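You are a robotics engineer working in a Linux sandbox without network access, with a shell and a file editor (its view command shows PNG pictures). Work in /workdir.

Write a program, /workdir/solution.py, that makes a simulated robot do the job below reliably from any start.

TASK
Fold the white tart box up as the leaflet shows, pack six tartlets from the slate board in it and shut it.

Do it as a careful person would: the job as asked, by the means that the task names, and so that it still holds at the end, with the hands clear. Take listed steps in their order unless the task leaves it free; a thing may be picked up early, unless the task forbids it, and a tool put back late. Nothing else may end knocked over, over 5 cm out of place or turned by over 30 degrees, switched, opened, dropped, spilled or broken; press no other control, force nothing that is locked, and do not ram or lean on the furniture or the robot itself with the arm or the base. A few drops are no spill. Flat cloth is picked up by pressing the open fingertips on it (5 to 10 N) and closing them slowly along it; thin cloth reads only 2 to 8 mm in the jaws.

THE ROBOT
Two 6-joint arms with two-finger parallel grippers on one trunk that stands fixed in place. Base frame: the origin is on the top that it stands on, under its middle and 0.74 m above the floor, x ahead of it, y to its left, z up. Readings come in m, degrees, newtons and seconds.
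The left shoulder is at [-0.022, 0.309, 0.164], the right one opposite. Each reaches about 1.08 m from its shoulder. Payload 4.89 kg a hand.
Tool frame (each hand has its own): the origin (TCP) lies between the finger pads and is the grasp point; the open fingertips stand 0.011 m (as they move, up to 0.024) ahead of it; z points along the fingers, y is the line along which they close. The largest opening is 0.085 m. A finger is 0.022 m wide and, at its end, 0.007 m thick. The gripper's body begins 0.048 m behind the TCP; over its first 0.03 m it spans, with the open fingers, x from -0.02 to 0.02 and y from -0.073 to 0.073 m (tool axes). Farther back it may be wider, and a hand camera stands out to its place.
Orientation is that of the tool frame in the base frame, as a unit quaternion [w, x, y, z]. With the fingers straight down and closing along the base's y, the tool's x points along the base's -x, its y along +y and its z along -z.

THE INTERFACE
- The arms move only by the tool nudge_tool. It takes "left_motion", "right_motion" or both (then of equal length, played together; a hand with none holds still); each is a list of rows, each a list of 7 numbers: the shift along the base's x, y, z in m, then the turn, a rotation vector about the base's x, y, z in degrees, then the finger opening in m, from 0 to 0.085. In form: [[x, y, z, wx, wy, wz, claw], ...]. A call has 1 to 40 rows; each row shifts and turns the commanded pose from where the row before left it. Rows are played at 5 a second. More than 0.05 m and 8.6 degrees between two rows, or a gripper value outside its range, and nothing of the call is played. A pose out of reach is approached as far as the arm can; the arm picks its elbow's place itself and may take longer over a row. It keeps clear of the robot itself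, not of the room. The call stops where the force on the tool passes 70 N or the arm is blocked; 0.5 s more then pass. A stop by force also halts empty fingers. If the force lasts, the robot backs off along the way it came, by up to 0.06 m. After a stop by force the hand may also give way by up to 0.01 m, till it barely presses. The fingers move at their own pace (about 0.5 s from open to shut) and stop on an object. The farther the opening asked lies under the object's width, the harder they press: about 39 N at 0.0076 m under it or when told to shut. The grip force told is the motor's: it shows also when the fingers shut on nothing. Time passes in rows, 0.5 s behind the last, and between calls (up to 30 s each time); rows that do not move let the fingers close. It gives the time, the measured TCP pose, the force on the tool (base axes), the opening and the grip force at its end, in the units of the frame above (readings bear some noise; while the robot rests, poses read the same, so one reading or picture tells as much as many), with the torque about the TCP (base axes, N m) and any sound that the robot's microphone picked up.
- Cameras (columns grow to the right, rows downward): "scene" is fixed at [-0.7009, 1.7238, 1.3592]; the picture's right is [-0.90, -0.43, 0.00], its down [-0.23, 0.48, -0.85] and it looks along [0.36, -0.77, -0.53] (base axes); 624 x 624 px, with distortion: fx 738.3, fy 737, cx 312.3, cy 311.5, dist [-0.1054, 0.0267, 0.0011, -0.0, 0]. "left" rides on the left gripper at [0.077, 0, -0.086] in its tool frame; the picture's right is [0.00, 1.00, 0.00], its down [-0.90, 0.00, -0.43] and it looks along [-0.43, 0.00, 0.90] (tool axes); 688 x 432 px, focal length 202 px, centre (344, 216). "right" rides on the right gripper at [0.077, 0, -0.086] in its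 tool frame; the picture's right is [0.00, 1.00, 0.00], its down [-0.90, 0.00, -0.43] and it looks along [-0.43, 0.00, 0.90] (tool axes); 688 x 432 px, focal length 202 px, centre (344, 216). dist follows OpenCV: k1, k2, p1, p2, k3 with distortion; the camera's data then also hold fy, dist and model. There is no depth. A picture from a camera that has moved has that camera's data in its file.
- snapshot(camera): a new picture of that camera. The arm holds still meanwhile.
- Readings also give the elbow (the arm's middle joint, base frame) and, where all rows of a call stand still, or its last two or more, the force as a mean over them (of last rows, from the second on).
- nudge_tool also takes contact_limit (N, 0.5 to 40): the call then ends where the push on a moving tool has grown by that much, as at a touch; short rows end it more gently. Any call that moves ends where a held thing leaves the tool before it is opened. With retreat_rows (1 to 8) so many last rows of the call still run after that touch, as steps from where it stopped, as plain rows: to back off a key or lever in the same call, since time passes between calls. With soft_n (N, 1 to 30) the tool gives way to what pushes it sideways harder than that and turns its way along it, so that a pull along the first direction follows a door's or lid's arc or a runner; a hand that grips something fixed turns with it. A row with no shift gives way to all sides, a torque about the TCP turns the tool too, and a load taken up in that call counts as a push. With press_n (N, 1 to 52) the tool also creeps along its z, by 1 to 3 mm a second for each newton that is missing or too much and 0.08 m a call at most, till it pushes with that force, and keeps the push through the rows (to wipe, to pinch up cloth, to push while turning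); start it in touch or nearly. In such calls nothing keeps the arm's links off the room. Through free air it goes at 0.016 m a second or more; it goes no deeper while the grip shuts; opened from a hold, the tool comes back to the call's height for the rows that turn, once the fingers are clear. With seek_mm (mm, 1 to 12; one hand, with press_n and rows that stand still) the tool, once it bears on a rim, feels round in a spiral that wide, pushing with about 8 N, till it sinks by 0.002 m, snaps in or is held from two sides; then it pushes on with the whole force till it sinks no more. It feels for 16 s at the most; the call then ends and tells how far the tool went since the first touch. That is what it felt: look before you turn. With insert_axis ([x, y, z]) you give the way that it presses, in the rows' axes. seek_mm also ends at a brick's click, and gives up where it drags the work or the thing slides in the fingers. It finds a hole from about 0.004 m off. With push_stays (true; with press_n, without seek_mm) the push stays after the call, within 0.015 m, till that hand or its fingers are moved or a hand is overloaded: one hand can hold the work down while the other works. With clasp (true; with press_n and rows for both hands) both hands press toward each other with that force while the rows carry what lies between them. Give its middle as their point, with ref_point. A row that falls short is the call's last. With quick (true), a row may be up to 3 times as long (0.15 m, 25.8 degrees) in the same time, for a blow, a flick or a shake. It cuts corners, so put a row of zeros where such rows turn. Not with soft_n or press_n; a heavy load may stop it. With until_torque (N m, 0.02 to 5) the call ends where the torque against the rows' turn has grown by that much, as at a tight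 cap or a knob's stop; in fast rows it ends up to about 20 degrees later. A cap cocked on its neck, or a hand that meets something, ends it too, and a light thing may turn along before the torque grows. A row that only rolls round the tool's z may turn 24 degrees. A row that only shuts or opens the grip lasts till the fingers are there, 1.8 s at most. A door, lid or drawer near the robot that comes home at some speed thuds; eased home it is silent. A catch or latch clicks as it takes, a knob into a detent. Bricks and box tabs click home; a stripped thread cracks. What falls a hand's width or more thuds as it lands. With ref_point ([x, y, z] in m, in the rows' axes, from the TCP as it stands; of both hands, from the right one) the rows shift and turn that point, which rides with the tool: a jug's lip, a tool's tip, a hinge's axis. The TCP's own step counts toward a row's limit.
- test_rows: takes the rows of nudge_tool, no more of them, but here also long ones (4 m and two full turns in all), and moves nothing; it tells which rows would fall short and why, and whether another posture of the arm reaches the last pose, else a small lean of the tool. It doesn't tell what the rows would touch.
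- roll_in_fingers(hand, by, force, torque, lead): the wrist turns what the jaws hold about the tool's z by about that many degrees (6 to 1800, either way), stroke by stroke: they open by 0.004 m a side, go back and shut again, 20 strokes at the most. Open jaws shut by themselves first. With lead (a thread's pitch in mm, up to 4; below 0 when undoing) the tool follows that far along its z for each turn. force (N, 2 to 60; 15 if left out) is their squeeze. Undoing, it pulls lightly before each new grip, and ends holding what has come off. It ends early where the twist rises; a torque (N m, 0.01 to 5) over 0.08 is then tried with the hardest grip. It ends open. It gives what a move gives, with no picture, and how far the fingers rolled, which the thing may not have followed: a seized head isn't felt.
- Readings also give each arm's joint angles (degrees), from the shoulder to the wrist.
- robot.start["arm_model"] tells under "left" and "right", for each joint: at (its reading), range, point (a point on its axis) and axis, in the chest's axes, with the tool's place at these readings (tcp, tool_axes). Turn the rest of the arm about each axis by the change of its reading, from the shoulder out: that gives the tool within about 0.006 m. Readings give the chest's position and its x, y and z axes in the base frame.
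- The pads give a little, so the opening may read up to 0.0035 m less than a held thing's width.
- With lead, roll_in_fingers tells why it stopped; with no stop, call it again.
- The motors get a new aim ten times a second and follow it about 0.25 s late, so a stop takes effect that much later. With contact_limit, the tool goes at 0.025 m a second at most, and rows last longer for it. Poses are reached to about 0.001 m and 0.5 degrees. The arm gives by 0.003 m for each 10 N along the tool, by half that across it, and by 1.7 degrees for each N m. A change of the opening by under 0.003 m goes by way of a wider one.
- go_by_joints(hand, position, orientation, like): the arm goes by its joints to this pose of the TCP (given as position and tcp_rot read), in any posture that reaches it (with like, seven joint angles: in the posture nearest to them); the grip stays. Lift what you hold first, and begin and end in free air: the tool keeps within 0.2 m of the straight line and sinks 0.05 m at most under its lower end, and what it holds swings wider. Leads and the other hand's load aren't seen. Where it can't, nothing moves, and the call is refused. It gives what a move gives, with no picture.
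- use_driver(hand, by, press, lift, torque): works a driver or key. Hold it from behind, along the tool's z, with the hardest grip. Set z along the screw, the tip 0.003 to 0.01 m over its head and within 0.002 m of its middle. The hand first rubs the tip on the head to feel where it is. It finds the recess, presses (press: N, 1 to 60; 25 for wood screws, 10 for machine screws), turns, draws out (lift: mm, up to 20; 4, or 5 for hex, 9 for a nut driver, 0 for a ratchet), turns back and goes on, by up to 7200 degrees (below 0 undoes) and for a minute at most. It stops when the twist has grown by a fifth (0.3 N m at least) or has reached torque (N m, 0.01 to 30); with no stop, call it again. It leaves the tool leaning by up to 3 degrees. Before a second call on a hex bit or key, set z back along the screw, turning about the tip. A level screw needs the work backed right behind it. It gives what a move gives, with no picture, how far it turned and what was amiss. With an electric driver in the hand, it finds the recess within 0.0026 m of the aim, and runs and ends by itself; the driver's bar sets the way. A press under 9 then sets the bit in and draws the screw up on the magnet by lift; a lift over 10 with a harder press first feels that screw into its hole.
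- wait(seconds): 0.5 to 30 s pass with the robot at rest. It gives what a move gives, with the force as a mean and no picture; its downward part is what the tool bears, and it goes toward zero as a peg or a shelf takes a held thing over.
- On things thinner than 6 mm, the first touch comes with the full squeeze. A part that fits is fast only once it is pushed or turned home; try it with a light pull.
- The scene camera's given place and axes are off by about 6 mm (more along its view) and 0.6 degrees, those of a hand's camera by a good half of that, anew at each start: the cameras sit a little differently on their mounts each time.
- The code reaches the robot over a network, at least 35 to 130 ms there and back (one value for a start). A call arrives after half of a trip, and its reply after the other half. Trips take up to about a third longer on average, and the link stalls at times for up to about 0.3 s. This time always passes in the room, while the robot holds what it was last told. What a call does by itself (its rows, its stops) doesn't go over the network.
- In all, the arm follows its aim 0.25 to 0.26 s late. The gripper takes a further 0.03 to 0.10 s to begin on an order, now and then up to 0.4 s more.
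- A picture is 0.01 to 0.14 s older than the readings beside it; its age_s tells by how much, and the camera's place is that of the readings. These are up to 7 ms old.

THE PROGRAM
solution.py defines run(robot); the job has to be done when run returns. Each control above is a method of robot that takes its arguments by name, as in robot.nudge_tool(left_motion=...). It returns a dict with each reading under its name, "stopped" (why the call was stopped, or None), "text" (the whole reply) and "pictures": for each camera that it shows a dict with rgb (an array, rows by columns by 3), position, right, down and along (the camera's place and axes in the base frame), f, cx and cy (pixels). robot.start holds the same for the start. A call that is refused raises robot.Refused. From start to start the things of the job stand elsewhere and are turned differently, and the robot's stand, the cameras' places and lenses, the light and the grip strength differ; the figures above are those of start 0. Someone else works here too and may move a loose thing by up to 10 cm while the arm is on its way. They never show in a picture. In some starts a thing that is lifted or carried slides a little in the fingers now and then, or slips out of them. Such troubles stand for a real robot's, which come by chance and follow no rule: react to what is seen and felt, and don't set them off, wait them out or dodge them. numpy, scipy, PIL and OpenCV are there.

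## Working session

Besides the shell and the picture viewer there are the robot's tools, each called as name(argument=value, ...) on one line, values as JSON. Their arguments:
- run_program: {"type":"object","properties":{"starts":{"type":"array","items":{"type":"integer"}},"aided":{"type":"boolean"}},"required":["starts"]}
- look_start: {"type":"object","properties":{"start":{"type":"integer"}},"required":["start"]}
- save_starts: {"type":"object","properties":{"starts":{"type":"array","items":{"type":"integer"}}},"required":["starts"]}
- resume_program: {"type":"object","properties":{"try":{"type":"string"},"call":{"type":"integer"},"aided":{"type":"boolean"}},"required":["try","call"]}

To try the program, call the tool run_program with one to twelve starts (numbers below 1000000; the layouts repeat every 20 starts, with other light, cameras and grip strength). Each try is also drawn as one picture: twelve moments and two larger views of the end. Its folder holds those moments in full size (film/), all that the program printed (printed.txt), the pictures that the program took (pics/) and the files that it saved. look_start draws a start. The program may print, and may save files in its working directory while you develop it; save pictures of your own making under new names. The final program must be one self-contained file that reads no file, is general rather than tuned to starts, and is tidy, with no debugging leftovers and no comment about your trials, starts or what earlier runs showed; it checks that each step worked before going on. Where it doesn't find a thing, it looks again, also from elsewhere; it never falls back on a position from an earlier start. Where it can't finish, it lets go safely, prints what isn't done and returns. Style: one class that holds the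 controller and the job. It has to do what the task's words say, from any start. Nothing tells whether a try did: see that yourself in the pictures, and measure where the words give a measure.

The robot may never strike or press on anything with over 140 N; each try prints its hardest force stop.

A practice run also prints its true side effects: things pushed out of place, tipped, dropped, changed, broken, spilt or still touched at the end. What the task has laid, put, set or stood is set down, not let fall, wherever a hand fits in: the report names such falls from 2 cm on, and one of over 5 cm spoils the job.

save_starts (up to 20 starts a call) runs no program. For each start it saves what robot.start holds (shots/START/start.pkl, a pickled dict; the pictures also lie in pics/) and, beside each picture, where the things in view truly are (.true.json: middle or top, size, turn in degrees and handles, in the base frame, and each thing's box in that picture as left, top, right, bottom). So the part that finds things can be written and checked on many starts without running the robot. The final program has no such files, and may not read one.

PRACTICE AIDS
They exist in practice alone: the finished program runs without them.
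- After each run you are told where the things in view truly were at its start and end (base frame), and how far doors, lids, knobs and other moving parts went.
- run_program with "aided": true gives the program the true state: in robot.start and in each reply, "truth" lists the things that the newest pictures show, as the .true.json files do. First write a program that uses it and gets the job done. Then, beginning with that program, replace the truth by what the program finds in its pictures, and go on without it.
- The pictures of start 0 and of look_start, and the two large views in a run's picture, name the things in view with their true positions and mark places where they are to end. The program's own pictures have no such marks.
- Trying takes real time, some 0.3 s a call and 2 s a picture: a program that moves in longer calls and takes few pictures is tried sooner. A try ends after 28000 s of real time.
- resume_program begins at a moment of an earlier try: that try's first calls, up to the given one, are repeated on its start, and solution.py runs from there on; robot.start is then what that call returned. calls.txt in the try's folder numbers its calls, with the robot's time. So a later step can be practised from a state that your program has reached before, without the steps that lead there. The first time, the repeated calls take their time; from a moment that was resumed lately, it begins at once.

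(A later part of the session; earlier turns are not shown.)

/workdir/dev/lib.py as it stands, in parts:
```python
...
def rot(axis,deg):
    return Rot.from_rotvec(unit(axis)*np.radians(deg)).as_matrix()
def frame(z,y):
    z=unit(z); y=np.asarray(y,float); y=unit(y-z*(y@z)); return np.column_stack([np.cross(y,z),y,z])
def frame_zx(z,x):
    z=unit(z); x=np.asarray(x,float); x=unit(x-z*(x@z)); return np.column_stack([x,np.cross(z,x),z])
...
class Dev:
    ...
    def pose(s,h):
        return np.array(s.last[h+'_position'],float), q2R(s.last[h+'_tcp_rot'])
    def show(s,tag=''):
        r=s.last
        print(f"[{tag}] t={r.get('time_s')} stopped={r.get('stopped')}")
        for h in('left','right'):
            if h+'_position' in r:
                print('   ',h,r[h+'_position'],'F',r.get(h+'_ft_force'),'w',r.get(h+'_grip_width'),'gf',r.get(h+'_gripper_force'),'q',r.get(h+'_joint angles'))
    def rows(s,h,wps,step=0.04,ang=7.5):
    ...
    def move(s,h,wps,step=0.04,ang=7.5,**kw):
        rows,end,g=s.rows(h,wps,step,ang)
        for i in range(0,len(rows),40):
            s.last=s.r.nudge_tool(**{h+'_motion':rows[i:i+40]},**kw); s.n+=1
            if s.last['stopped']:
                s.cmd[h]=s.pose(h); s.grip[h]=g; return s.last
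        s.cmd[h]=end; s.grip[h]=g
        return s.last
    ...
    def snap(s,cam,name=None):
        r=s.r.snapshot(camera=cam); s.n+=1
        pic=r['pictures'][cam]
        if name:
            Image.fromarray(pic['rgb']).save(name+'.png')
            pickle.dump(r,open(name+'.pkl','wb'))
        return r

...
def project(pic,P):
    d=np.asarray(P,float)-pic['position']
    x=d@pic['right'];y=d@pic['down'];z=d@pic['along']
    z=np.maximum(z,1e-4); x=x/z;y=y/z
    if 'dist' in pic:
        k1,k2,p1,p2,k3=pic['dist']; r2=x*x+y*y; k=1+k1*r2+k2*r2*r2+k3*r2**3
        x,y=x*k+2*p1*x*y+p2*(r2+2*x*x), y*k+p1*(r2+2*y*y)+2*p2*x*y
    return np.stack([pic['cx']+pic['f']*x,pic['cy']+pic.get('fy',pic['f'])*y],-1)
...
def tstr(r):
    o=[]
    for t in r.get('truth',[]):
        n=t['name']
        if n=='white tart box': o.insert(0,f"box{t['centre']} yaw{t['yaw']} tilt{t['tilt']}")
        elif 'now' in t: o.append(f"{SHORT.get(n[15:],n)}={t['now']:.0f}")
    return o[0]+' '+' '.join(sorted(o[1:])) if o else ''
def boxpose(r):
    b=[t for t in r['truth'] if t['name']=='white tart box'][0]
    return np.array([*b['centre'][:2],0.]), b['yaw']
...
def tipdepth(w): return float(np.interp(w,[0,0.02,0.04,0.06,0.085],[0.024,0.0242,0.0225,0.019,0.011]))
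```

resume_program(try="005_start11", call=7, aided=true)

```text
start 11: the program ran to its end; ended at 30 s after 9 calls; force stops 0; side effects: tart box is still touched; picture: runs/006_start11/film.png
truly, at the start (base frame, m): white tart box middle [0.188, 0.133, 0.002], turned 9.0 degrees; white tart box inside top [0.188, 0.135, 0.003], turned 9.0 degrees; tartlet middle [0.079, -0.169, 0.021], turned -139.0 degrees; tartlet middle [0.121, -0.235, 0.021], turned 127.0 degrees; tartlet middle [0.23, -0.257, 0.021], turned 80.0 degrees; tartlet middle [0.188, -0.192, 0.021], turned 174.0 degrees; tartlet middle [0.146, -0.126, 0.021], turned -92.0 degrees; tart box leaflet middle [0.506, 0.109, 0.133], turned -94.0 degrees; white tart box right front ear middle [0.332, 0.047, 0.002], turned to -0.0 degrees (shut 90.0, open 0.0); white tart box inner wall middle [0.212, -0.02, 0.002], turned to 0.0 degrees (shut 90.0, open 0.0); white tart box wall top middle [0.208, 0.005, 0.002], turned to -0.0 degrees (shut 90.0, open 0.0); white tart box right side middle [0.316, 0.153, 0.002], turned to 0.0 degrees (shut 90.0, open 0.0); white tart box front wall middle [0.204, 0.03, 0.002], turned to -0.0 degrees (shut 90.0, open 0.0); slate board middle [0.154, -0.213, 0.006], turned 33.0 degrees
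truly, at the end (base frame, m): white tart box middle [0.189, 0.134, 0.002], turned 9.0 degrees; tartlet middle [0.163, -0.3, 0.021], turned 33.0 degrees; white tart box inside top [0.188, 0.135, 0.003], turned 9.0 degrees; tartlet middle [0.079, -0.169, 0.021], turned -139.0 degrees; tartlet middle [0.121, -0.235, 0.021], turned 127.0 degrees; tartlet middle [0.23, -0.257, 0.021], turned 80.0 degrees; tartlet middle [0.188, -0.192, 0.021], turned 174.0 degrees; tartlet middle [0.146, -0.126, 0.021], turned -92.0 degrees; white tart box right side middle [0.316, 0.153, 0.002], turned to 0.4 degrees (shut 90.0, open 0.0); white tart box front wall middle [0.204, 0.031, 0.002], turned to 0.0 degrees (shut 90.0, open 0.0); white tart box wall top middle [0.208, 0.005, 0.002], turned to -0.0 degrees (shut 90.0, open 0.0); white tart box right back ear middle [0.3, 0.256, 0.002], turned to 0.0 degrees (shut 90.0, open 0.0); white tart box inner wall middle [0.212, -0.02, 0.002], turned to -0.0 degrees (shut 90.0, open 0.0); white tart box back wall middle [0.173, 0.237, 0.002], turned to 0.0 degrees (shut 90.0, open 0.0); white tart box left side middle [0.061, 0.114, 0.002], turned to 0.0 degrees (shut 90.0, open 0.0); white tart box left front ear middle [0.077, 0.009, 0.002], turned to 0.0 degrees (shut 90.0, open 0.0)
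truly, parts that move: white tart box right front ear turns from 90 (shut) to 0 (open) degrees: -0 at the start, -0 to -0 on the way, 0 at the end; white tart box inner wall turns from 90 (shut) to 0 (open) degrees: 0 at the start, 0 to 0 on the way, -0 at the end; white tart box wall top turns from 90 (shut) to 0 (open) degrees: -0 at the start, -0 to -0 on the way, -0 at the end; white tart box right side turns from 90 (shut) to 0 (open) degrees: 0 at the start, 0 to 5.4 on the way, 0.4 at the end; white tart box front wall turns from 90 (shut) to 0 (open) degrees: -0 at the start, -0 to -0 on the way, 0 at the end; white tart box right back ear turns from 90 (shut) to 0 (open) degrees: 0 at the start, 0 to 0 on the way, 0 at the end; white tart box right lid wing turns from 90 (shut) to 0 (open) degrees: 0 at the start, 0 to 0 on the way, 0 at the end; white tart box back wall turns from 90 (shut) to 0 (open) degrees: -0 at the start, -0 to -0 on the way, 0 at the end
start [157.5  27.1   0.5] None 0.0853 STOP box[0.189, 0.133, 0.002] yaw9.0 tilt0 BW=0 FW=0 IW=-0 LF=0 LS=0 RB=0 RF=0 RS=0 WT=-0
up [158.2  30.6   1.4] None 0.0853 None box[0.189, 0.133, 0.002] yaw9.0 tilt0 BW=0 FW=0 IW=-0 LF=0 LS=0 RB=0 RF=0 RS=0 WT=-0
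edge [151.   30.9   0.9] None 0.0853 STOP box[0.189, 0.134, 0.002] yaw9.0 tilt0 BW=0 FW=0 IW=-0 LF=0 LS=0 RB=0 RF=0 RS=1 WT=-0
arc 0 [150.9  30.9   1.1] [3.45, 2.45, -0.45] 0.0853 None box[0.189, 0.134, 0.002] yaw9.0 tilt0 BW=0 FW=0 IW=-0 LF=0 LS=0 RB=0 RF=0 RS=1 WT=-0
arc 3 [150.8  30.7   3.1] [2.78, 0.7, -1.0] 0.0853 None box[0.189, 0.134, 0.002] yaw9.0 tilt0 BW=0 FW=0 IW=-0 LF=0 LS=0 RB=0 RF=0 RS=4 WT=-0
arc 6 [150.6  31.    4.8] [3.1, 0.05, -1.64] 0.0853 None box[0.189, 0.134, 0.002] yaw9.0 tilt0 BW=0 FW=0 IW=-0 LF=0 LS=0 RB=0 RF=0 RS=5 WT=-0
arc 10 [149.3  30.4   8.3] [0.01, -0.07, -0.17] 0.0853 None box[0.189, 0.134, 0.002] yaw9.0 tilt0 BW=0 FW=0 IW=-0 LF=0 LS=0 RB=0 RF=0 RS=0 WT=-0
arc 20 [148.1  30.8  15.6] [-0.16, -0.27, 0.27] 0.0853 None box[0.189, 0.134, 0.002] yaw9.0 tilt0 BW=0 FW=0 IW=-0 LF=0 LS=0 RB=0 RF=0 RS=0 WT=-0
arc 30 [144.7  30.6  22. ] [0.04, 0.34, 0.13] 0.0853 None box[0.189, 0.134, 0.002] yaw9.0 tilt0 BW=0 FW=0 IW=-0 LF=0 LS=0 RB=0 RF=0 RS=0 WT=-0
```

```bash
cd /workdir; cat > solution.py <<'EOF'
import sys,os
sys.path.insert(0,'/workdir/dev')
from lib import *
def run(robot):
    d=Dev(robot)
    c,yaw=np.array([0.1885,0.1335,0]),8.7; B=rot([0,0,1],yaw)
    W=lambda u,v,z: c+B@np.array([u,v,z])
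    U,V,Z=B.T
    R=rot(V,6)@frame(-Z,U)
    d.cmd['left']=(d.cmd['left'][0],R)
    off=np.array([0,0.0425,0.011])
    P=lambda u,v,z,R=R: W(u,v,z)-R@off
    def tip():
        p,Rm=d.pose('left'); return np.round((B.T@(p+Rm@off-c))*1000,1)
    def tell(tag):
        f=d.last.get('left_mean force'); f=None if f is None else np.round(B.T@f,1)
        print(tag,d.last['time_s'],tip(),f,d.last['stopped'] and 'STOP',[x for x in tstr(d.last).split() if x[:2] in('RS','RB','RF')],boxpose(d.last)[0][:2])
    d.move('left',[(P(0.158,0.03,0.0012),R,0.085)])
    d.move('left',[(P(0.145,0.03,0.0012),R,0.085,12)],contact_limit=3); tell('edge')
    u0,_,z0=tip()/1000
    rad=u0-0.1065-0.0025
    S=(None,None,None,3)
    for a in (0,5,10,15,20,30,45):
        d.move('left',[(P(0.1065+rad*np.cos(np.radians(a)),0.03,z0+rad*np.sin(np.radians(a))),R,0.085,2),S]); tell(f'arc {a}')
    d.move('left',[(P(0.15,0.03,0.03),R,0.085,3),S]); tell('release')
    for a in (60,90,110,130):
        z=0.025
        u=0.1065+z/np.tan(np.radians(a))+0.0015/np.sin(np.radians(a))
        if a==60: d.move('left',[(P(0.15,0.03,0.01),R,0.085,3),(P(0.13,0.03,0.01),R,0.085,3),S]); tell('push')
        else: d.move('left',[(P(u,0.03,z),R,0.085,6),S]); tell(f'push {a}')
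        d.move('left',[(P(0.15,0.03,0.02),R,0.085,4),S]); tell('release')
        d.last=robot.wait(seconds=5); tell('wait')
    d.last=robot.wait(seconds=30); tell('wait')
    d.snap('left','b')
EOF
```

```text
(no output)
```

resume_program(try="005_start11", call=7, aided=true)

```text
start 11: the program ran to its end; ended at 104 s after 24 calls; force stops 0; side effects: tart box is still touched; picture: runs/007_start11/film.png
truly, at the start (base frame, m): white tart box middle [0.188, 0.133, 0.002], turned 9.0 degrees; white tart box inside top [0.188, 0.135, 0.003], turned 9.0 degrees; tartlet middle [0.079, -0.169, 0.021], turned -139.0 degrees; tartlet middle [0.121, -0.235, 0.021], turned 127.0 degrees; tartlet middle [0.23, -0.257, 0.021], turned 80.0 degrees; tartlet middle [0.188, -0.192, 0.021], turned 174.0 degrees; tartlet middle [0.146, -0.126, 0.021], turned -92.0 degrees; tart box leaflet middle [0.506, 0.109, 0.133], turned -94.0 degrees; white tart box right front ear middle [0.332, 0.047, 0.002], turned to -0.0 degrees (shut 90.0, open 0.0); white tart box inner wall middle [0.212, -0.02, 0.002], turned to 0.0 degrees (shut 90.0, open 0.0); white tart box wall top middle [0.208, 0.005, 0.002], turned to -0.0 degrees (shut 90.0, open 0.0); white tart box right side middle [0.316, 0.153, 0.002], turned to 0.0 degrees (shut 90.0, open 0.0); white tart box front wall middle [0.204, 0.03, 0.002], turned to -0.0 degrees (shut 90.0, open 0.0); slate board middle [0.154, -0.213, 0.006], turned 33.0 degrees
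truly, at the end (base frame, m): white tart box middle [0.189, 0.134, 0.002], turned 9.0 degrees; tartlet middle [0.163, -0.3, 0.021], turned 33.0 degrees; white tart box inside top [0.189, 0.136, 0.003], turned 9.0 degrees; tartlet middle [0.079, -0.169, 0.021], turned -139.0 degrees; tartlet middle [0.121, -0.235, 0.021], turned 127.0 degrees; tartlet middle [0.23, -0.257, 0.021], turned 80.0 degrees; tartlet middle [0.188, -0.192, 0.021], turned 174.0 degrees; tartlet middle [0.146, -0.126, 0.021], turned -92.0 degrees; white tart box right side middle [0.317, 0.154, 0.002], turned to 0.0 degrees (shut 90.0, open 0.0); white tart box front wall middle [0.205, 0.031, 0.002], turned to 0.0 degrees (shut 90.0, open 0.0); white tart box wall top middle [0.209, 0.005, 0.002], turned to -0.0 degrees (shut 90.0, open 0.0); white tart box right back ear middle [0.3, 0.256, 0.002], turned to 0.0 degrees (shut 90.0, open 0.0); white tart box inner wall middle [0.213, -0.02, 0.002], turned to -0.0 degrees (shut 90.0, open 0.0); white tart box back wall middle [0.173, 0.237, 0.002], turned to 0.0 degrees (shut 90.0, open 0.0); white tart box left side middle [0.061, 0.114, 0.002], turned to 0.0 degrees (shut 90.0, open 0.0); white tart box right front ear middle [0.333, 0.048, 0.002], turned to 0.0 degrees (shut 90.0, open 0.0)
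truly, parts that move: white tart box right front ear turns from 90 (shut) to 0 (open) degrees: -0 at the start, -0 to -0 on the way, 0 at the end; white tart box inner wall turns from 90 (shut) to 0 (open) degrees: 0 at the start, 0 to 0 on the way, -0 at the end; white tart box wall top turns from 90 (shut) to 0 (open) degrees: -0 at the start, -0 to -0 on the way, -0 at the end; white tart box right side turns from 90 (shut) to 0 (open) degrees: 0 at the start, 0 to 9.2 on the way, 0 at the end; white tart box front wall turns from 90 (shut) to 0 (open) degrees: -0 at the start, -0 to -0 on the way, 0 at the end; white tart box right back ear turns from 90 (shut) to 0 (open) degrees: 0 at the start, 0 to 0 on the way, 0 at the end; white tart box left side turns from 90 (shut) to 0 (open) degrees: 0 at the start, 0 to 0 on the way, 0 at the end; white tart box back wall turns from 90 (shut) to 0 (open) degrees: 0 at the start, 0 to 0 on the way, 0 at the end
edge 20.2 [151.   30.7   0.8] None STOP ['RB=0', 'RF=0', 'RS=1'] [0.189 0.134]
arc 0 21.8 [150.9  30.8   1.7] [ 7.   1.5 -0.5] None ['RB=0', 'RF=0', 'RS=2'] [0.189 0.134]
arc 5 23.4 [150.5  30.8   4.8] [ 6.1  2.  -1.3] None ['RB=0', 'RF=0', 'RS=6'] [0.189 0.134]
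arc 10 25.0 [150.   30.9   7.4] [ 5.4 -1.  -1.8] None ['RB=0', 'RF=0', 'RS=9'] [0.189 0.134]
arc 15 26.7 [147.9  30.5  11.7] [-0.1  0.2 -0.2] None ['RB=0', 'RF=0', 'RS=0'] [0.189 0.134]
arc 20 28.3 [146.8  30.4  15.6] [-0.1  0.1 -0. ] None ['RB=0', 'RS=0'] [0.189 0.134]
arc 30 29.9 [144.1  30.7  21. ] [ 0.2 -0.4  0.1] None ['RB=0', 'RS=0'] [0.189 0.134]
arc 45 31.6 [137.4  30.   29.6] [0.2 0.  0.1] None ['RB=0', 'RS=0'] [0.189 0.134]
release 33.4 [150.3  30.5  30.3] [-0.4  0.2  0. ] None ['RB=0', 'RS=0'] [0.189 0.134]
push 35.8 [130.8  29.7   9.6] [-0.2 -0.4  0.2] None ['RB=0', 'RS=0'] [0.189 0.134]
release 37.8 [151.   31.5  19.9] [-0.   0.4 -0.1] None ['RB=0', 'RS=0'] [0.189 0.134]
wait 43.4 [151.   31.5  19.9] [-0.   0.1 -0.1] None ['RB=0', 'RS=0'] [0.189 0.134]
push 90 45.8 [107.4  30.1  23.8] [-0.2 -0.2 -0.3] None ['RB=0', 'RS=0'] [0.189 0.134]
release 47.9 [149.3  30.   18. ] [-0.   0.1  0.2] None ['RB=0', 'RF=0', 'RS=0'] [0.189 0.134]
wait 53.5 [149.2  30.   18. ] [ 0.1 -0.1 -0.1] None ['RB=0', 'RF=0', 'RS=0'] [0.189 0.134]
push 110 55.9 [100.   30.1  24.4] [ 0.3  0.1 -0.4] None ['RB=0', 'RS=0'] [0.189 0.134]
release 57.9 [148.9  30.4  19.2] [0.  0.2 0.2] None ['RB=0', 'RS=0'] [0.189 0.134]
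wait 63.5 [148.9  30.4  19.2] [ 0.  0. -0.] None ['RB=0', 'RS=0'] [0.189 0.134]
push 130 65.9 [87.  29.6 23.9] [-0.  -0.1  0. ] None ['RB=0', 'RS=0'] [0.189 0.134]
release 67.9 [151.4  28.5  19.1] [ 0.2 -0.3  0. ] None ['RB=0', 'RF=0', 'RS=0'] [0.189 0.134]
wait 73.5 [151.4  28.5  19.1] [ 0.   0.1 -0. ] None ['RB=0', 'RF=0', 'RS=0'] [0.189 0.134]
wait 104.1 [151.4  28.5  19.1] [ 0. -0. -0.] None ['RB=0', 'RF=0', 'RS=0'] [0.189 0.134]
```

```bash
cd /workdir; python3 - <<'EOF'
s=open('solution.py').read()
old=s[s.index("    rad=u0-0.1065-0.0025"):s.index("    d.move('left',[(P(0.15,0.03,0.03)")]
new='''    S=(None,None,None,3)
    for a,e in ((0,3),(5,5),(10,7),(15,8),(20,8),(25,8),(30,8),(36,9)):
        rad=u0-0.1065-e/1000
        d.move('left',[(P(0.1065+rad*np.cos(np.radians(a)),0.03,z0+0.044*np.sin(np.radians(min(a,25)))),R,0.085,2),S]); tell(f'arc {a}')
    d.move('left',[(P(0.128,0.03,0.019),R,0.085,2),S]); tell('in')
    d.move('left',[(P(0.121,0.03,0.019),R,0.085,2),S]); tell('in')
'''
s=s.replace(old,new).replace("(P(0.15,0.03,0.03),R,0.085,3)","(P(0.15,0.03,0.015),R,0.085,3)").replace("for a in (60,90,110,130)","for a in (90,110,130)")
open('solution.py','w').write(s)
EOF
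```

```text
(no output)
```

resume_program(try="005_start11", call=7, aided=true)

```text
start 11: the program ran to its end; ended at 99 s after 24 calls; force stops 0; side effects: tart box is still touched; picture: runs/008_start11/film.png
truly, at the start (base frame, m): white tart box middle [0.188, 0.133, 0.002], turned 9.0 degrees; white tart box inside top [0.188, 0.135, 0.003], turned 9.0 degrees; tartlet middle [0.079, -0.169, 0.021], turned -139.0 degrees; tartlet middle [0.121, -0.235, 0.021], turned 127.0 degrees; tartlet middle [0.23, -0.257, 0.021], turned 80.0 degrees; tartlet middle [0.188, -0.192, 0.021], turned 174.0 degrees; tartlet middle [0.146, -0.126, 0.021], turned -92.0 degrees; tart box leaflet middle [0.506, 0.109, 0.133], turned -94.0 degrees; white tart box right front ear middle [0.332, 0.047, 0.002], turned to -0.0 degrees (shut 90.0, open 0.0); white tart box inner wall middle [0.212, -0.02, 0.002], turned to 0.0 degrees (shut 90.0, open 0.0); white tart box wall top middle [0.208, 0.005, 0.002], turned to -0.0 degrees (shut 90.0, open 0.0); white tart box right side middle [0.316, 0.153, 0.002], turned to 0.0 degrees (shut 90.0, open 0.0); white tart box front wall middle [0.204, 0.03, 0.002], turned to -0.0 degrees (shut 90.0, open 0.0); slate board middle [0.154, -0.213, 0.006], turned 33.0 degrees
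truly, at the end (base frame, m): white tart box middle [0.188, 0.134, 0.002], turned 9.0 degrees; tartlet middle [0.163, -0.3, 0.021], turned 33.0 degrees; white tart box inside top [0.187, 0.136, 0.003], turned 9.0 degrees; tartlet middle [0.079, -0.169, 0.021], turned -139.0 degrees; tartlet middle [0.121, -0.235, 0.021], turned 127.0 degrees; tartlet middle [0.23, -0.257, 0.021], turned 80.0 degrees; tartlet middle [0.188, -0.192, 0.021], turned 174.0 degrees; tartlet middle [0.146, -0.126, 0.021], turned -92.0 degrees; white tart box right side middle [0.314, 0.155, 0.009], turned to 18.4 degrees (shut 90.0, open 0.0); white tart box front wall middle [0.205, 0.031, 0.002], turned to 0.0 degrees (shut 90.0, open 0.0); white tart box right back ear middle [0.297, 0.257, 0.009], turned to 0.0 degrees (shut 90.0, open 0.0); white tart box wall top middle [0.209, 0.006, 0.002], turned to -0.0 degrees (shut 90.0, open 0.0); white tart box inner wall middle [0.213, -0.019, 0.002], turned to -0.0 degrees (shut 90.0, open 0.0); white tart box back wall middle [0.171, 0.237, 0.002], turned to 0.0 degrees (shut 90.0, open 0.0); white tart box left side middle [0.06, 0.113, 0.002], turned to 0.1 degrees (shut 90.0, open 0.0); white tart box right front ear middle [0.331, 0.05, 0.009], turned to 0.0 degrees (shut 90.0, open 0.0)
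truly, parts that move: white tart box right front ear turns from 90 (shut) to 0 (open) degrees: -0 at the start, -0 to -0 on the way, 0 at the end; white tart box inner wall turns from 90 (shut) to 0 (open) degrees: 0 at the start, 0 to 0 on the way, -0 at the end; white tart box wall top turns from 90 (shut) to 0 (open) degrees: -0 at the start, -0 to -0 on the way, -0 at the end; white tart box right side turns from 90 (shut) to 0 (open) degrees: 0 at the start, 0 to 43.8 on the way, 18.4 at the end; white tart box front wall turns from 90 (shut) to 0 (open) degrees: -0 at the start, -0 to -0 on the way, 0 at the end; white tart box right back ear turns from 90 (shut) to 0 (open) degrees: 0 at the start, 0 to 0 on the way, 0 at the end; white tart box left side turns from 90 (shut) to 0 (open) degrees: 0 at the start, 0 to 0.1 on the way, 0.1 at the end; white tart box back wall turns from 90 (shut) to 0 (open) degrees: 0 at the start, 0 to 0.1 on the way, 0 at the end
edge 20.2 [151.   30.7   0.8] None STOP ['RB=0', 'RF=0', 'RS=1'] [0.189 0.134]
arc 0 21.8 [150.8  30.8   1.9] [ 7.2  1.6 -0.5] None ['RB=0', 'RF=0', 'RS=2'] [0.189 0.134]
arc 5 23.4 [150.1  30.8   6.1] [11.1  1.1 -0.9] None ['RB=0', 'RF=0', 'RS=8'] [0.189 0.134]
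arc 10 25.0 [148.9  31.3   8.9] [14.7  3.4 -0.4] None ['RB=0', 'RF=0', 'RS=11'] [0.188 0.134]
arc 15 26.7 [147.4  31.5  13.6] [13.6  3.2 -0.5] None ['RB=0', 'RF=0', 'RS=17'] [0.188 0.134]
arc 20 28.3 [145.9  31.4  17.7] [12.   4.1  0.2] None ['RB=0', 'RF=0', 'RS=23'] [0.188 0.134]
arc 25 29.9 [144.3  31.4  20.9] [10.8  4.1  0.4] None ['RB=0', 'RF=0', 'RS=27'] [0.188 0.134]
arc 30 31.6 [144.   31.1  21.5] [12.4  6.2  2.2] None ['RB=0', 'RF=0', 'RS=28'] [0.188 0.134]
arc 36 33.2 [142.5  31.1  23.6] [17.3  6.1  5.2] None ['RB=0', 'RF=0', 'RS=31'] [0.188 0.133]
in 34.8 [138.3  31.3  27.3] [24.8  8.2 13.5] None ['RB=0', 'RF=0', 'RS=37'] [0.186 0.133]
in 36.4 [133.8  31.3  31.2] [27.8  9.  20.5] None ['RB=0', 'RF=0', 'RS=44'] [0.186 0.133]
release 38.2 [150.   29.5  14.3] [ 0.3 -0.  -0.1] None ['RB=0', 'RF=0', 'RS=19'] [0.187 0.133]
push 90 40.6 [109.3  28.9  25. ] [ 0.3 -0.  -0.2] None ['RB=0', 'RS=18'] [0.187 0.133]
release 42.7 [152.   30.5  20.2] [ 0.4 -0.   0.4] None ['RB=0', 'RF=0', 'RS=18'] [0.187 0.133]
wait 48.3 [152.   30.5  20.2] [0.1 0.1 0.1] None ['RB=0', 'RF=0', 'RS=18'] [0.187 0.133]
push 110 50.7 [99.4 28.8 23.8] [-0.1 -0.1  0. ] None ['RB=0', 'RS=18'] [0.187 0.134]
release 52.7 [149.3  29.4  20.6] [0.2 0.  0.2] None ['RB=0', 'RF=0', 'RS=18'] [0.187 0.134]
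wait 58.3 [149.2  29.4  20.6] [-0.1  0.   0.1] None ['RB=0', 'RF=0', 'RS=18'] [0.187 0.134]
push 130 60.7 [88.4 29.3 25.2] [ 0.1 -0.1  0.2] None ['RB=0', 'RS=18'] [0.187 0.134]
release 62.7 [149.6  29.8  22. ] [-0.1  0.2  0.1] None ['RB=0', 'RF=0', 'RS=18'] [0.187 0.134]
wait 68.3 [149.6  29.8  22. ] [-0.   0.1 -0. ] None ['RB=0', 'RF=0', 'RS=18'] [0.187 0.134]
wait 98.9 [149.6  29.8  22. ] [-0.  0. -0.] None ['RB=0', 'RF=0', 'RS=18'] [0.188 0.134]
```

```bash
cd /workdir; cat > solution.py <<'EOF'
import sys,os
sys.path.insert(0,'/workdir/dev')
from lib import *
def run(robot):
    d=Dev(robot)
    # right hand vertical at a known place; left camera looks at it level
    Rr=frame([0,0,-1],[0,1,0])
    d.move('right',[([0.3,-0.3,0.3],None,None),([0.3,-0.22,0.16],Rr,None)])
    Rl=frame_zx([0,-np.cos(0.3),-np.sin(0.3)],[0,0,1])
    d.move('left',[([0.35,0.1,0.33],None,None)])
    print(robot.test_rows(left_motion=d.rows('left',[([0.3,0.0,0.16],Rl,None)])[0])['text'])
    Rl=frame_zx([0,-np.sin(1.0),-np.cos(1.0)],[0,-1,0])
    Rl=frame_zx([0,-np.sin(1.1),-np.cos(1.1)],[0,0,-1])
    print(robot.test_rows(left_motion=d.rows('left',[([0.3,0.0,0.2],Rl,None)])[0])['text'])
    d.move('left',[([0.3,0.0,0.23],Rl,None)]); d.show()
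    d.snap('left','g0')
    d.move('right',[(None,rot([0,0,1],-90)@Rr,None)]); d.show()
    d.snap('left','g1')
    d.move('right',[(None,None,0.03,3)])
    d.snap('left','g2')
    d.move('right',[(None,None,0.0,3)])
    d.snap('left','g3')
    d.snap('scene','s')
EOF
```

```text
(no output)
```

run_program(starts=[4])

```text
start 4: the program ran to its end; ended at 17 s after 13 calls; force stops 0; side effects: none; picture: runs/009_start4/film.png
truly, at the start (base frame, m): white tart box middle [0.15, 0.184, 0.002], turned -12.0 degrees; tart box leaflet middle [0.506, 0.126, 0.133], turned -88.0 degrees
truly, at the end (base frame, m): white tart box middle [0.15, 0.184, 0.002], turned -12.0 degrees; tartlet middle [0.234, -0.165, 0.021], turned 88.0 degrees; tartlet middle [0.143, -0.23, 0.021], turned 41.0 degrees; tartlet middle [0.157, -0.152, 0.021], turned -6.0 degrees; tartlet middle [0.08, -0.138, 0.021], turned -100.0 degrees; tartlet middle [0.22, -0.244, 0.021], turned 135.0 degrees; tartlet middle [0.066, -0.217, 0.021], turned -53.0 degrees; slate board middle [0.15, -0.191, 0.006], turned -100.0 degrees; tart box leaflet middle [0.506, 0.126, 0.133], turned -88.0 degrees; white tart box right side middle [0.276, 0.158, 0.002], turned to 0.0 degrees (shut 90.0, open 0.0); white tart box inner wall middle [0.118, 0.032, 0.002], turned to 0.0 degrees (shut 90.0, open 0.0); white tart box wall top middle [0.123, 0.057, 0.002], turned to -0.0 degrees (shut 90.0, open 0.0); white tart box front wall middle [0.128, 0.082, 0.002], turned to -0.0 degrees (shut 90.0, open 0.0); white tart box right back ear middle [0.297, 0.259, 0.002], turned to 0.0 degrees (shut 90.0, open 0.0); white tart box back wall middle [0.171, 0.286, 0.002], turned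 to -0.0 degrees (shut 90.0, open 0.0); white tart box left front ear middle [0.001, 0.106, 0.002], turned to -0.0 degrees (shut 90.0, open 0.0)
truly, parts that move: white tart box inner wall turns from 90 (shut) to 0 (open) degrees: 0 at the start, 0 to 0 on the way, 0 at the end; white tart box wall top turns from 90 (shut) to 0 (open) degrees: -0 at the start, -0 to -0 on the way, -0 at the end; white tart box front wall turns from 90 (shut) to 0 (open) degrees: -0 at the start, -0 to -0 on the way, -0 at the end; white tart box right side turns from 90 (shut) to 0 (open) degrees: 0 at the start, 0 to 0 on the way, 0 at the end; white tart box right back ear turns from 90 (shut) to 0 (open) degrees: 0 at the start, 0 to 0 on the way, 0 at the end; white tart box back wall turns from 90 (shut) to 0 (open) degrees: -0 at the start, -0 to -0 on the way, -0 at the end; white tart box right lid wing turns from 90 (shut) to 0 (open) degrees: 0 at the start, 0 to 0 on the way, 0 at the end; white tart box left front ear turns from 90 (shut) to 0 (open) degrees: -0 at the start, -0 to -0 on the way, -0 at the end
every row is in reach
every row is in reach
[] t=9.1 stopped=None
    left [0.2996, -0.001, 0.2299] F [-0.7, -0.2, 0.1] w 0.0853 gf 0.1 q [15.4, -8.8, 0.0, 147.0, 166.5, 30.8, -58.1]
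    right [0.2991, -0.2207, 0.1588] F [-0.3, -0.5, -1.5] w 0.0851 gf 0.0 q [14.3, -25.5, 0.0, 137.5, 112.1, 90.0, 14.4]
[] t=12.4 stopped=None
    left [0.2996, -0.0009, 0.23] F [0.2, 0.3, -0.6] w 0.0853 gf 0.1 q [15.4, -8.8, 0.0, 147.0, 166.5, 30.8, -58.1]
    right [0.2997, -0.2204, 0.1596] F [0.3, 0.3, -0.8] w 0.0851 gf 0.1 q [14.4, -25.1, 0.0, 137.1, 111.8, 90.1, 104.5]
```

```bash
cd /workdir; cat > /tmp/o.py <<'EOF'
import sys; sys.path.insert(0,'/workdir/dev')
from lib import *
out=[]
for k in range(4):
    r=pickle.load(open(f'runs/009_start4/g{k}.pkl','rb')); pic=r['pictures']['left']
    res=0.0004
    X,Z=np.meshgrid(np.arange(-0.11,0.11,res),np.arange(0.25,-0.04,-res))
    P=np.stack([0.2995+X,np.full_like(X,-0.2205),0.1593+Z],-1)
    m=project(pic,P).astype(np.float32)-0.5
    o=cv2.remap(pic['rgb'],m[...,0],m[...,1],cv2.INTER_CUBIC)
    o=(255*(o/255.)**0.6).astype(np.uint8).copy()
    for u in range(-100,101,20):
        x=int((u+110)*2.5); cv2.line(o,(x,700),(x,725),(255,0,0),1); cv2.putText(o,str(u),(x-10,695),0,0.35,(255,0,0))
    for v in range(-20,241,20):
        y=int((250-v)*2.5); cv2.line(o,(0,y),(12,y),(255,0,0),1); cv2.putText(o,str(v),(14,y+4),0,0.35,(255,0,0))
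    out.append(o)
Image.fromarray(np.hstack(out)).save('/tmp/a.png')
EOF
python3 /tmp/o.py
```

```text
(no output)
```

View /tmp/a.png

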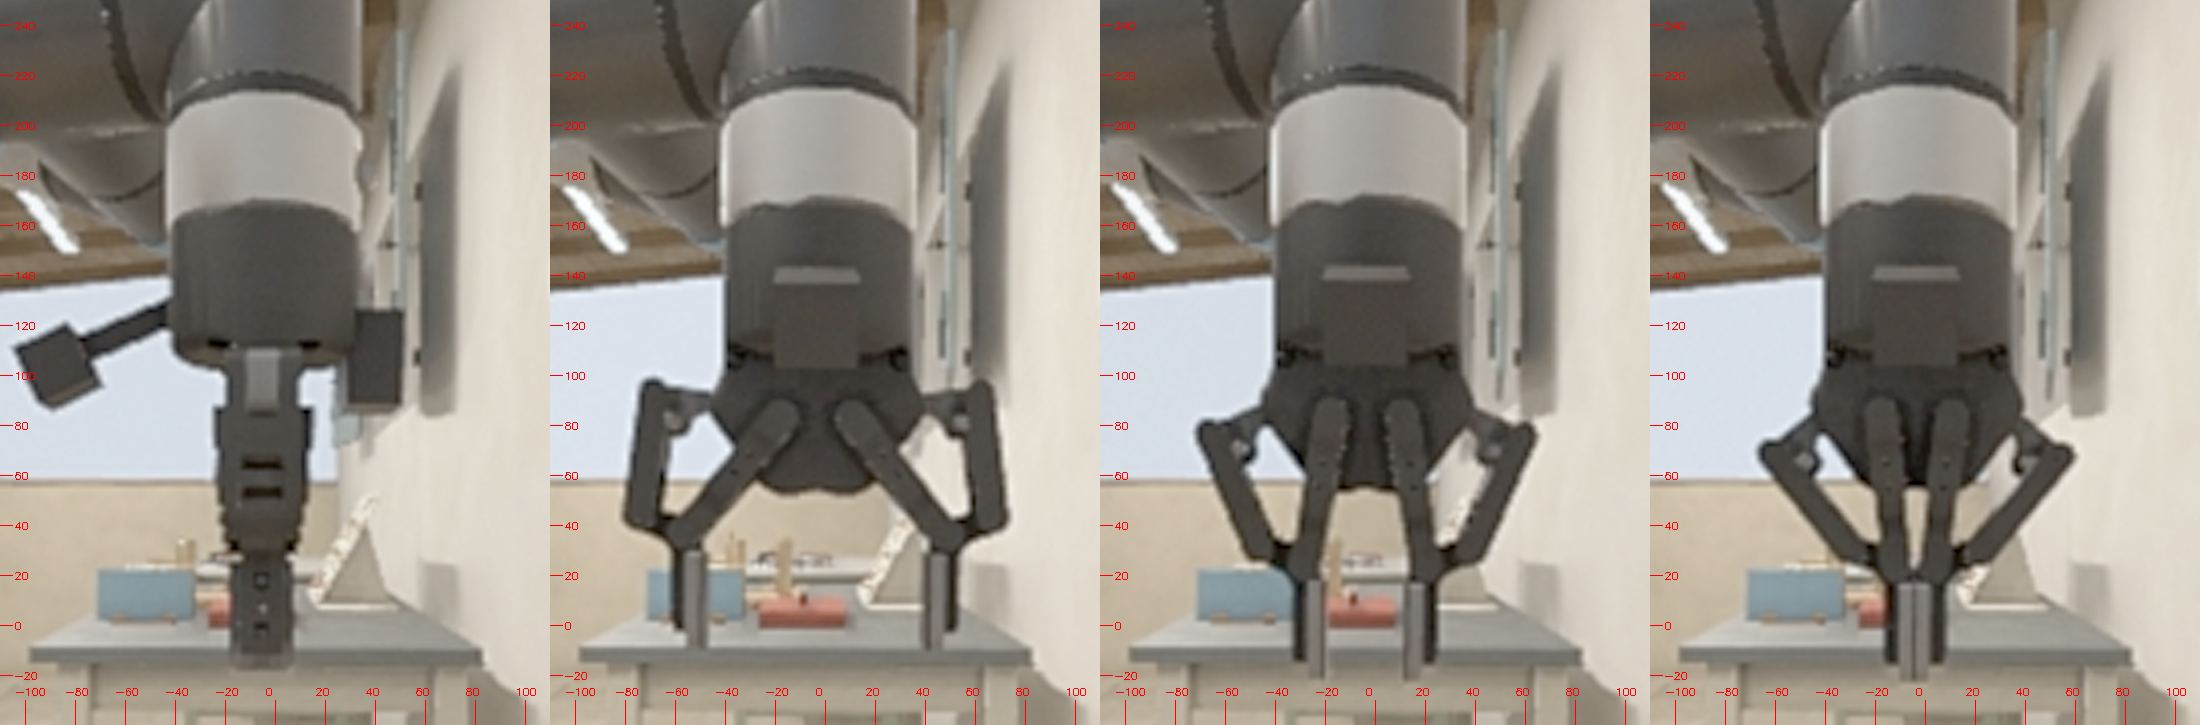

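```bash
cd /workdir; cat >> dev/lib.py <<'EOF'

EU,EV,EZ=np.eye(3)
def lean(y,*tilts):
    """hand pointing down with its y along the given box direction, then its top leaned toward each (direction, deg)"""
    R=frame(-EZ,y)
    for dvec,deg in tilts: R=rot(np.cross(EZ,dvec),deg)@R
    return R
class BoxDev(Dev):
    def setbox(s,c=None,yaw=None):
        if c is None: c,yaw=boxpose(s.last)
        s.c=np.array([c[0],c[1],0.]); s.B=rot([0,0,1],yaw)
    def wp(s,tip,R,w,f=0,n=1):
        Rw=s.B@R
        return (s.c+s.B@(np.array(tip,float)/1000)-Rw@np.array([0,f*w/2,tipdepth(w)]),Rw,w,n)
    def tip(s,h,f=0):
        p,R=s.pose(h); w=s.last[h+'_grip_width']
        return np.round(s.B.T@(p+R@np.array([0,f*w/2,tipdepth(w)])-s.c)*1000,1)
    def tell(s,tag,h,f=0,keys=None):
        r=s.last; F=r.get(h+'_mean force',r.get(h+'_ft_force')); F=np.round(s.B.T@F,1)
        ts=tstr(r).split(); ang=[x for x in ts if '=' in x and (keys is None or x.split('=')[0] in keys)]
        extra=[l for l in r['text'].split('\n') if not l.startswith(('left','right','time_s','chest','head pan'))]
        b=[t for t in r['truth'] if t['name']=='white tart box'][0]
        print(f"{s.n}:{tag}",s.tip(h,f),'F',F,'w',r[h+'_grip_width'],' '.join(ang),b['centre'],b['yaw'],b['tilt'],' | '.join(e[:70] for e in extra))
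    def sync(s,h): s.cmd[h]=s.pose(h)
    def hold(s,h,uv,R,N=25):
        s.move(h,[s.wp((*uv,70),R,0),s.wp((*uv,10),R,0)])
        s.move(h,[s.wp((*uv,-5),R,0,n=8)],contact_limit=3)
        s.move(h,[(None,None,0,4)],press_n=N,push_stays=True,insert_axis=[0,0,-1]); s.sync(h)
STILL=(None,None,None,3)
def sheet(files,out='/tmp/a.png',cols=2,scale=1.0):
    ims=[Image.open(f).convert('RGB') for f in files]
    w=max(i.width for i in ims);h=max(i.height for i in ims)
    W=Image.new('RGB',(w*cols,h*((len(ims)+cols-1)//cols)))
    for i,im in enumerate(ims): W.paste(im,((i%cols)*w,(i//cols)*h))
    W.resize((int(W.width*scale),int(W.height*scale)),Image.LANCZOS).save(out)
EOF
cat > solution.py <<'EOF'
import sys,os
sys.path.insert(0,'/workdir/dev')
from lib import *
def side(d,s,v,y,f,over=(90,105,115)):
    w=0.04; R=lean(y,(s*EU,6)); K=['RS' if s>0 else 'LS']
    P=lambda u,z,n=1: d.wp((s*u,v,z),R,w,f,n)
    d.move('left',[P(160,70),P(160,6)]); d.sync('left')
    d.move('left',[P(160,1.2)]); d.sync('left')
    d.move('left',[P(145,1.2,10)],contact_limit=4); d.tell('edge','left',f,K)
    u0,_,z0=np.abs(d.tip('left',f)); 
    wps=[]
    for a,e in ((0,3),(5,5),(10,7),(15,7),(25,6),(35,5),(45,4),(55,3)):
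        r=u0-106.5-e; wps.append(P(106.5+r*np.cos(np.radians(a)),z0+r*np.sin(np.radians(a))))
    d.move('left',wps+[STILL]); d.tell('lift','left',f,K)
    d.move('left',[P(143,28),P(152,18),P(152,10),STILL]); d.tell('back','left',f,K)
    wps=[]
    for a in (30,40,50,60,70,80):
        wps.append(P(106.5+45*np.cos(np.radians(a))-1,1.5+45*np.sin(np.radians(a))-12))
    d.move('left',wps+[STILL]); d.tell('up','left',f,K)
    for a in over:
        t=np.radians(a)
        d.move('left',[P(106.5+33*np.cos(t)+1.5*np.sin(t),1.5+33*np.sin(t)-1.5*np.cos(t),4),STILL]); d.tell(f'push {a}','left',f,K)
        d.move('left',[P(130,33,3),STILL]); d.tell(f'  release','left',f,K)
    d.move('left',[P(125,70)])
def run(robot):
    d=BoxDev(robot); d.setbox((0.188,0.133),8.7)
    d.move('left',[([0.35,0.1,0.33],None,None),([0.32,0.25,0.15],None,None)])
    d.move('right',[([0.4,-0.3,0.35],None,None),([0.3,-0.05,0.15],None,0)])
    d.hold('right',(0,-35),lean(EU,(-EV,25))); d.tell('hold','right'); d.show()
    d.snap('right','h0')
    side(d,1,20,EU,1,over=(90,105,115,122))
    d.snap('right','h1')
    d.snap('left','l1')
EOF
```

```text
(no output)
```

run_program(starts=[11], aided=true)

```text
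start 11: the program ran to its end; ended at 42 s after 23 calls; force stops 0; side effects: tart box is still touched; picture: runs/010_start11/film.png
truly, at the start (base frame, m): white tart box middle [0.188, 0.133, 0.002], turned 9.0 degrees; white tart box inside top [0.188, 0.135, 0.003], turned 9.0 degrees; tartlet middle [0.079, -0.169, 0.021], turned -139.0 degrees; tartlet middle [0.121, -0.235, 0.021], turned 127.0 degrees; tartlet middle [0.23, -0.257, 0.021], turned 80.0 degrees; tartlet middle [0.188, -0.192, 0.021], turned 174.0 degrees; tartlet middle [0.146, -0.126, 0.021], turned -92.0 degrees; tart box leaflet middle [0.506, 0.109, 0.133], turned -94.0 degrees; white tart box right front ear middle [0.332, 0.047, 0.002], turned to -0.0 degrees (shut 90.0, open 0.0); white tart box inner wall middle [0.212, -0.02, 0.002], turned to 0.0 degrees (shut 90.0, open 0.0); white tart box wall top middle [0.208, 0.005, 0.002], turned to -0.0 degrees (shut 90.0, open 0.0); white tart box right side middle [0.316, 0.153, 0.002], turned to 0.0 degrees (shut 90.0, open 0.0); white tart box front wall middle [0.204, 0.03, 0.002], turned to -0.0 degrees (shut 90.0, open 0.0); slate board middle [0.154, -0.213, 0.006], turned 33.0 degrees
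truly, at the end (base frame, m): white tart box middle [0.189, 0.134, 0.002], turned 9.0 degrees; tartlet middle [0.163, -0.3, 0.021], turned 33.0 degrees; white tart box inside top [0.188, 0.136, 0.003], turned 9.0 degrees; tartlet middle [0.079, -0.169, 0.021], turned -139.0 degrees; tartlet middle [0.121, -0.235, 0.021], turned 127.0 degrees; tartlet middle [0.23, -0.257, 0.021], turned 80.0 degrees; tartlet middle [0.188, -0.192, 0.021], turned 174.0 degrees; tartlet middle [0.146, -0.126, 0.021], turned -92.0 degrees; white tart box front wall middle [0.204, 0.031, 0.002], turned to 0.0 degrees (shut 90.0, open 0.0); white tart box wall top middle [0.208, 0.005, 0.002], turned to -0.0 degrees (shut 90.0, open 0.0); white tart box right side middle [0.316, 0.154, 0.002], turned to 0.0 degrees (shut 90.0, open 0.0); white tart box inner wall middle [0.212, -0.02, 0.002], turned to -0.0 degrees (shut 90.0, open 0.0); white tart box right back ear middle [0.3, 0.256, 0.002], turned to 0.0 degrees (shut 90.0, open 0.0); white tart box left side middle [0.061, 0.115, 0.002], turned to 0.0 degrees (shut 90.0, open 0.0); white tart box left front ear middle [0.077, 0.009, 0.002], turned to 0.0 degrees (shut 90.0, open 0.0); white tart box right front ear middle [0.332, 0.048, 0.002], turned to 0.0 degrees (shut 90.0, open 0.0)
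truly, parts that move: white tart box right front ear turns from 90 (shut) to 0 (open) degrees: -0 at the start, -0 to -0 on the way, 0 at the end; white tart box inner wall turns from 90 (shut) to 0 (open) degrees: 0 at the start, 0 to 0 on the way, -0 at the end; white tart box wall top turns from 90 (shut) to 0 (open) degrees: -0 at the start, -0 to -0 on the way, -0 at the end; white tart box right side turns from 90 (shut) to 0 (open) degrees: 0 at the start, 0 to 0 on the way, 0 at the end; white tart box front wall turns from 90 (shut) to 0 (open) degrees: -0 at the start, -0 to -0 on the way, 0 at the end; white tart box right back ear turns from 90 (shut) to 0 (open) degrees: 0 at the start, 0 to 0 on the way, 0 at the end; white tart box right lid wing turns from 90 (shut) to 0 (open) degrees: 0 at the start, 0 to 0 on the way, 0 at the end; white tart box back wall turns from 90 (shut) to 0 (open) degrees: -0 at the start, -0 to -0 on the way, 0 at the end
5:hold [  0.3 -34.7   7. ] F [-3.3 -2.6 20.7] w 0.0001 BW=0 FW=0 IW=-0 LF=0 LS=0 RB=0 RF=0 RS=0 WT=-0 [0.188, 0.134, 0.002] 9.0 0 
[] t=12.8 stopped=None
    left [0.3186, 0.2492, 0.1532] F [0.0, 0.0, -0.4] w 0.0853 gf 0.0 q [7.8, -25.3, 0.0, 138.3, 113.0, 90.0, 7.8]
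    right [0.195, 0.0886, 0.0287] F [-3.9, -3.6, 25.8] w 0.0001 gf 34.5 q [51.7, 19.0, 0.0, 133.9, 170.9, 71.9, 135.7]
9:edge [158.5  19.9   0.5] F [ 0.6 -0.4 -0.4] w 0.0401 RS=0 [0.188, 0.134, 0.002] 9.0 0 stopped in row 3 (left hand): the force on the tool changed by as much
10:lift [134.1  18.6  39.1] F [-0.5  0.2  0.1] w 0.0401 RS=0 [0.188, 0.134, 0.002] 9.0 0 
11:back [151.2  20.2   8.8] F [-0.1 -0.2 -0.1] w 0.0401 RS=0 [0.188, 0.134, 0.002] 9.0 0 
12:up [114.6  19.3  33.5] F [-0.2 -0.1 -0.1] w 0.0401 RS=0 [0.188, 0.134, 0.002] 9.0 0 
13:push 90 [107.9  19.7  34.1] F [-0.4 -0.   0. ] w 0.0401 RS=0 [0.188, 0.134, 0.002] 9.0 0 
14:  release [129.1  19.1  33.8] F [ 0.  -0.   0.3] w 0.0401 RS=0 [0.188, 0.134, 0.002] 9.0 0 
15:push 105 [100.1  17.7  33.9] F [ 0.1 -0.3  0. ] w 0.0401 RS=0 [0.188, 0.134, 0.002] 9.0 0 
16:  release [130.   18.4  33.9] F [0.  0.  0.1] w 0.0401 RS=0 [0.188, 0.134, 0.002] 9.0 0 
17:push 115 [94.3 18.4 30.5] F [-0.2 -0.2  0. ] w 0.0401 RS=0 [0.189, 0.134, 0.002] 9.0 0 
18:  release [130.3  18.6  32. ] F [ 0.1 -0.1 -0.1] w 0.0401 RS=0 [0.189, 0.134, 0.002] 9.0 0 
19:push 122 [90.4 19.5 29.8] F [ 0. -0.  0.] w 0.0401 RS=0 [0.189, 0.134, 0.002] 9.0 0 
20:  release [129.3  17.4  32.9] F [0.5 0.1 0.2] w 0.0401 RS=0 [0.189, 0.134, 0.002] 9.0 0
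```

```bash
cd /workdir; python3 - <<'EOF'
s=open('solution.py').read()
s=s.replace("(s*EU,6)","(s*EU,3)").replace("""    d.move('left',[P(160,1.2)]); d.sync('left')
    d.move('left',[P(145,1.2,10)],contact_limit=4)""","""    d.move('left',[P(160,1.2)]); d.tell('down','left',f,K); d.sync('left')
    d.move('left',[P(143,1.2,10)],contact_limit=7)""")
s=s[:s.index("def run")]+'''def run(robot):
    d=BoxDev(robot); d.setbox((0.1885,0.134),8.7)
    for k,dd in enumerate([(0,0,-.01),(0,0,-.01),(0,0,-.001),(0,0,-.001),(0,0,.001),(0,0,.001),(0,0,0),(.005,0,0),(.005,0,0),(-.005,0,0),(-.005,0,0),(0,.005,0),(0,-.005,0),(0,0,0.02)]):
        d.move('left',[(d.cmd['left'][0]+dd,None,None,3)])
        print(dd,np.round((d.pose('left')[0]-d.cmd['left'][0])*1000,1),end='; ')
    print()
    side(d,1,20,EU,1,over=(90,105,115,122))
    d.snap('right','h1')
    d.snap('left','l1')
'''
open('solution.py','w').write(s)
EOF
```

```text
(no output)
```

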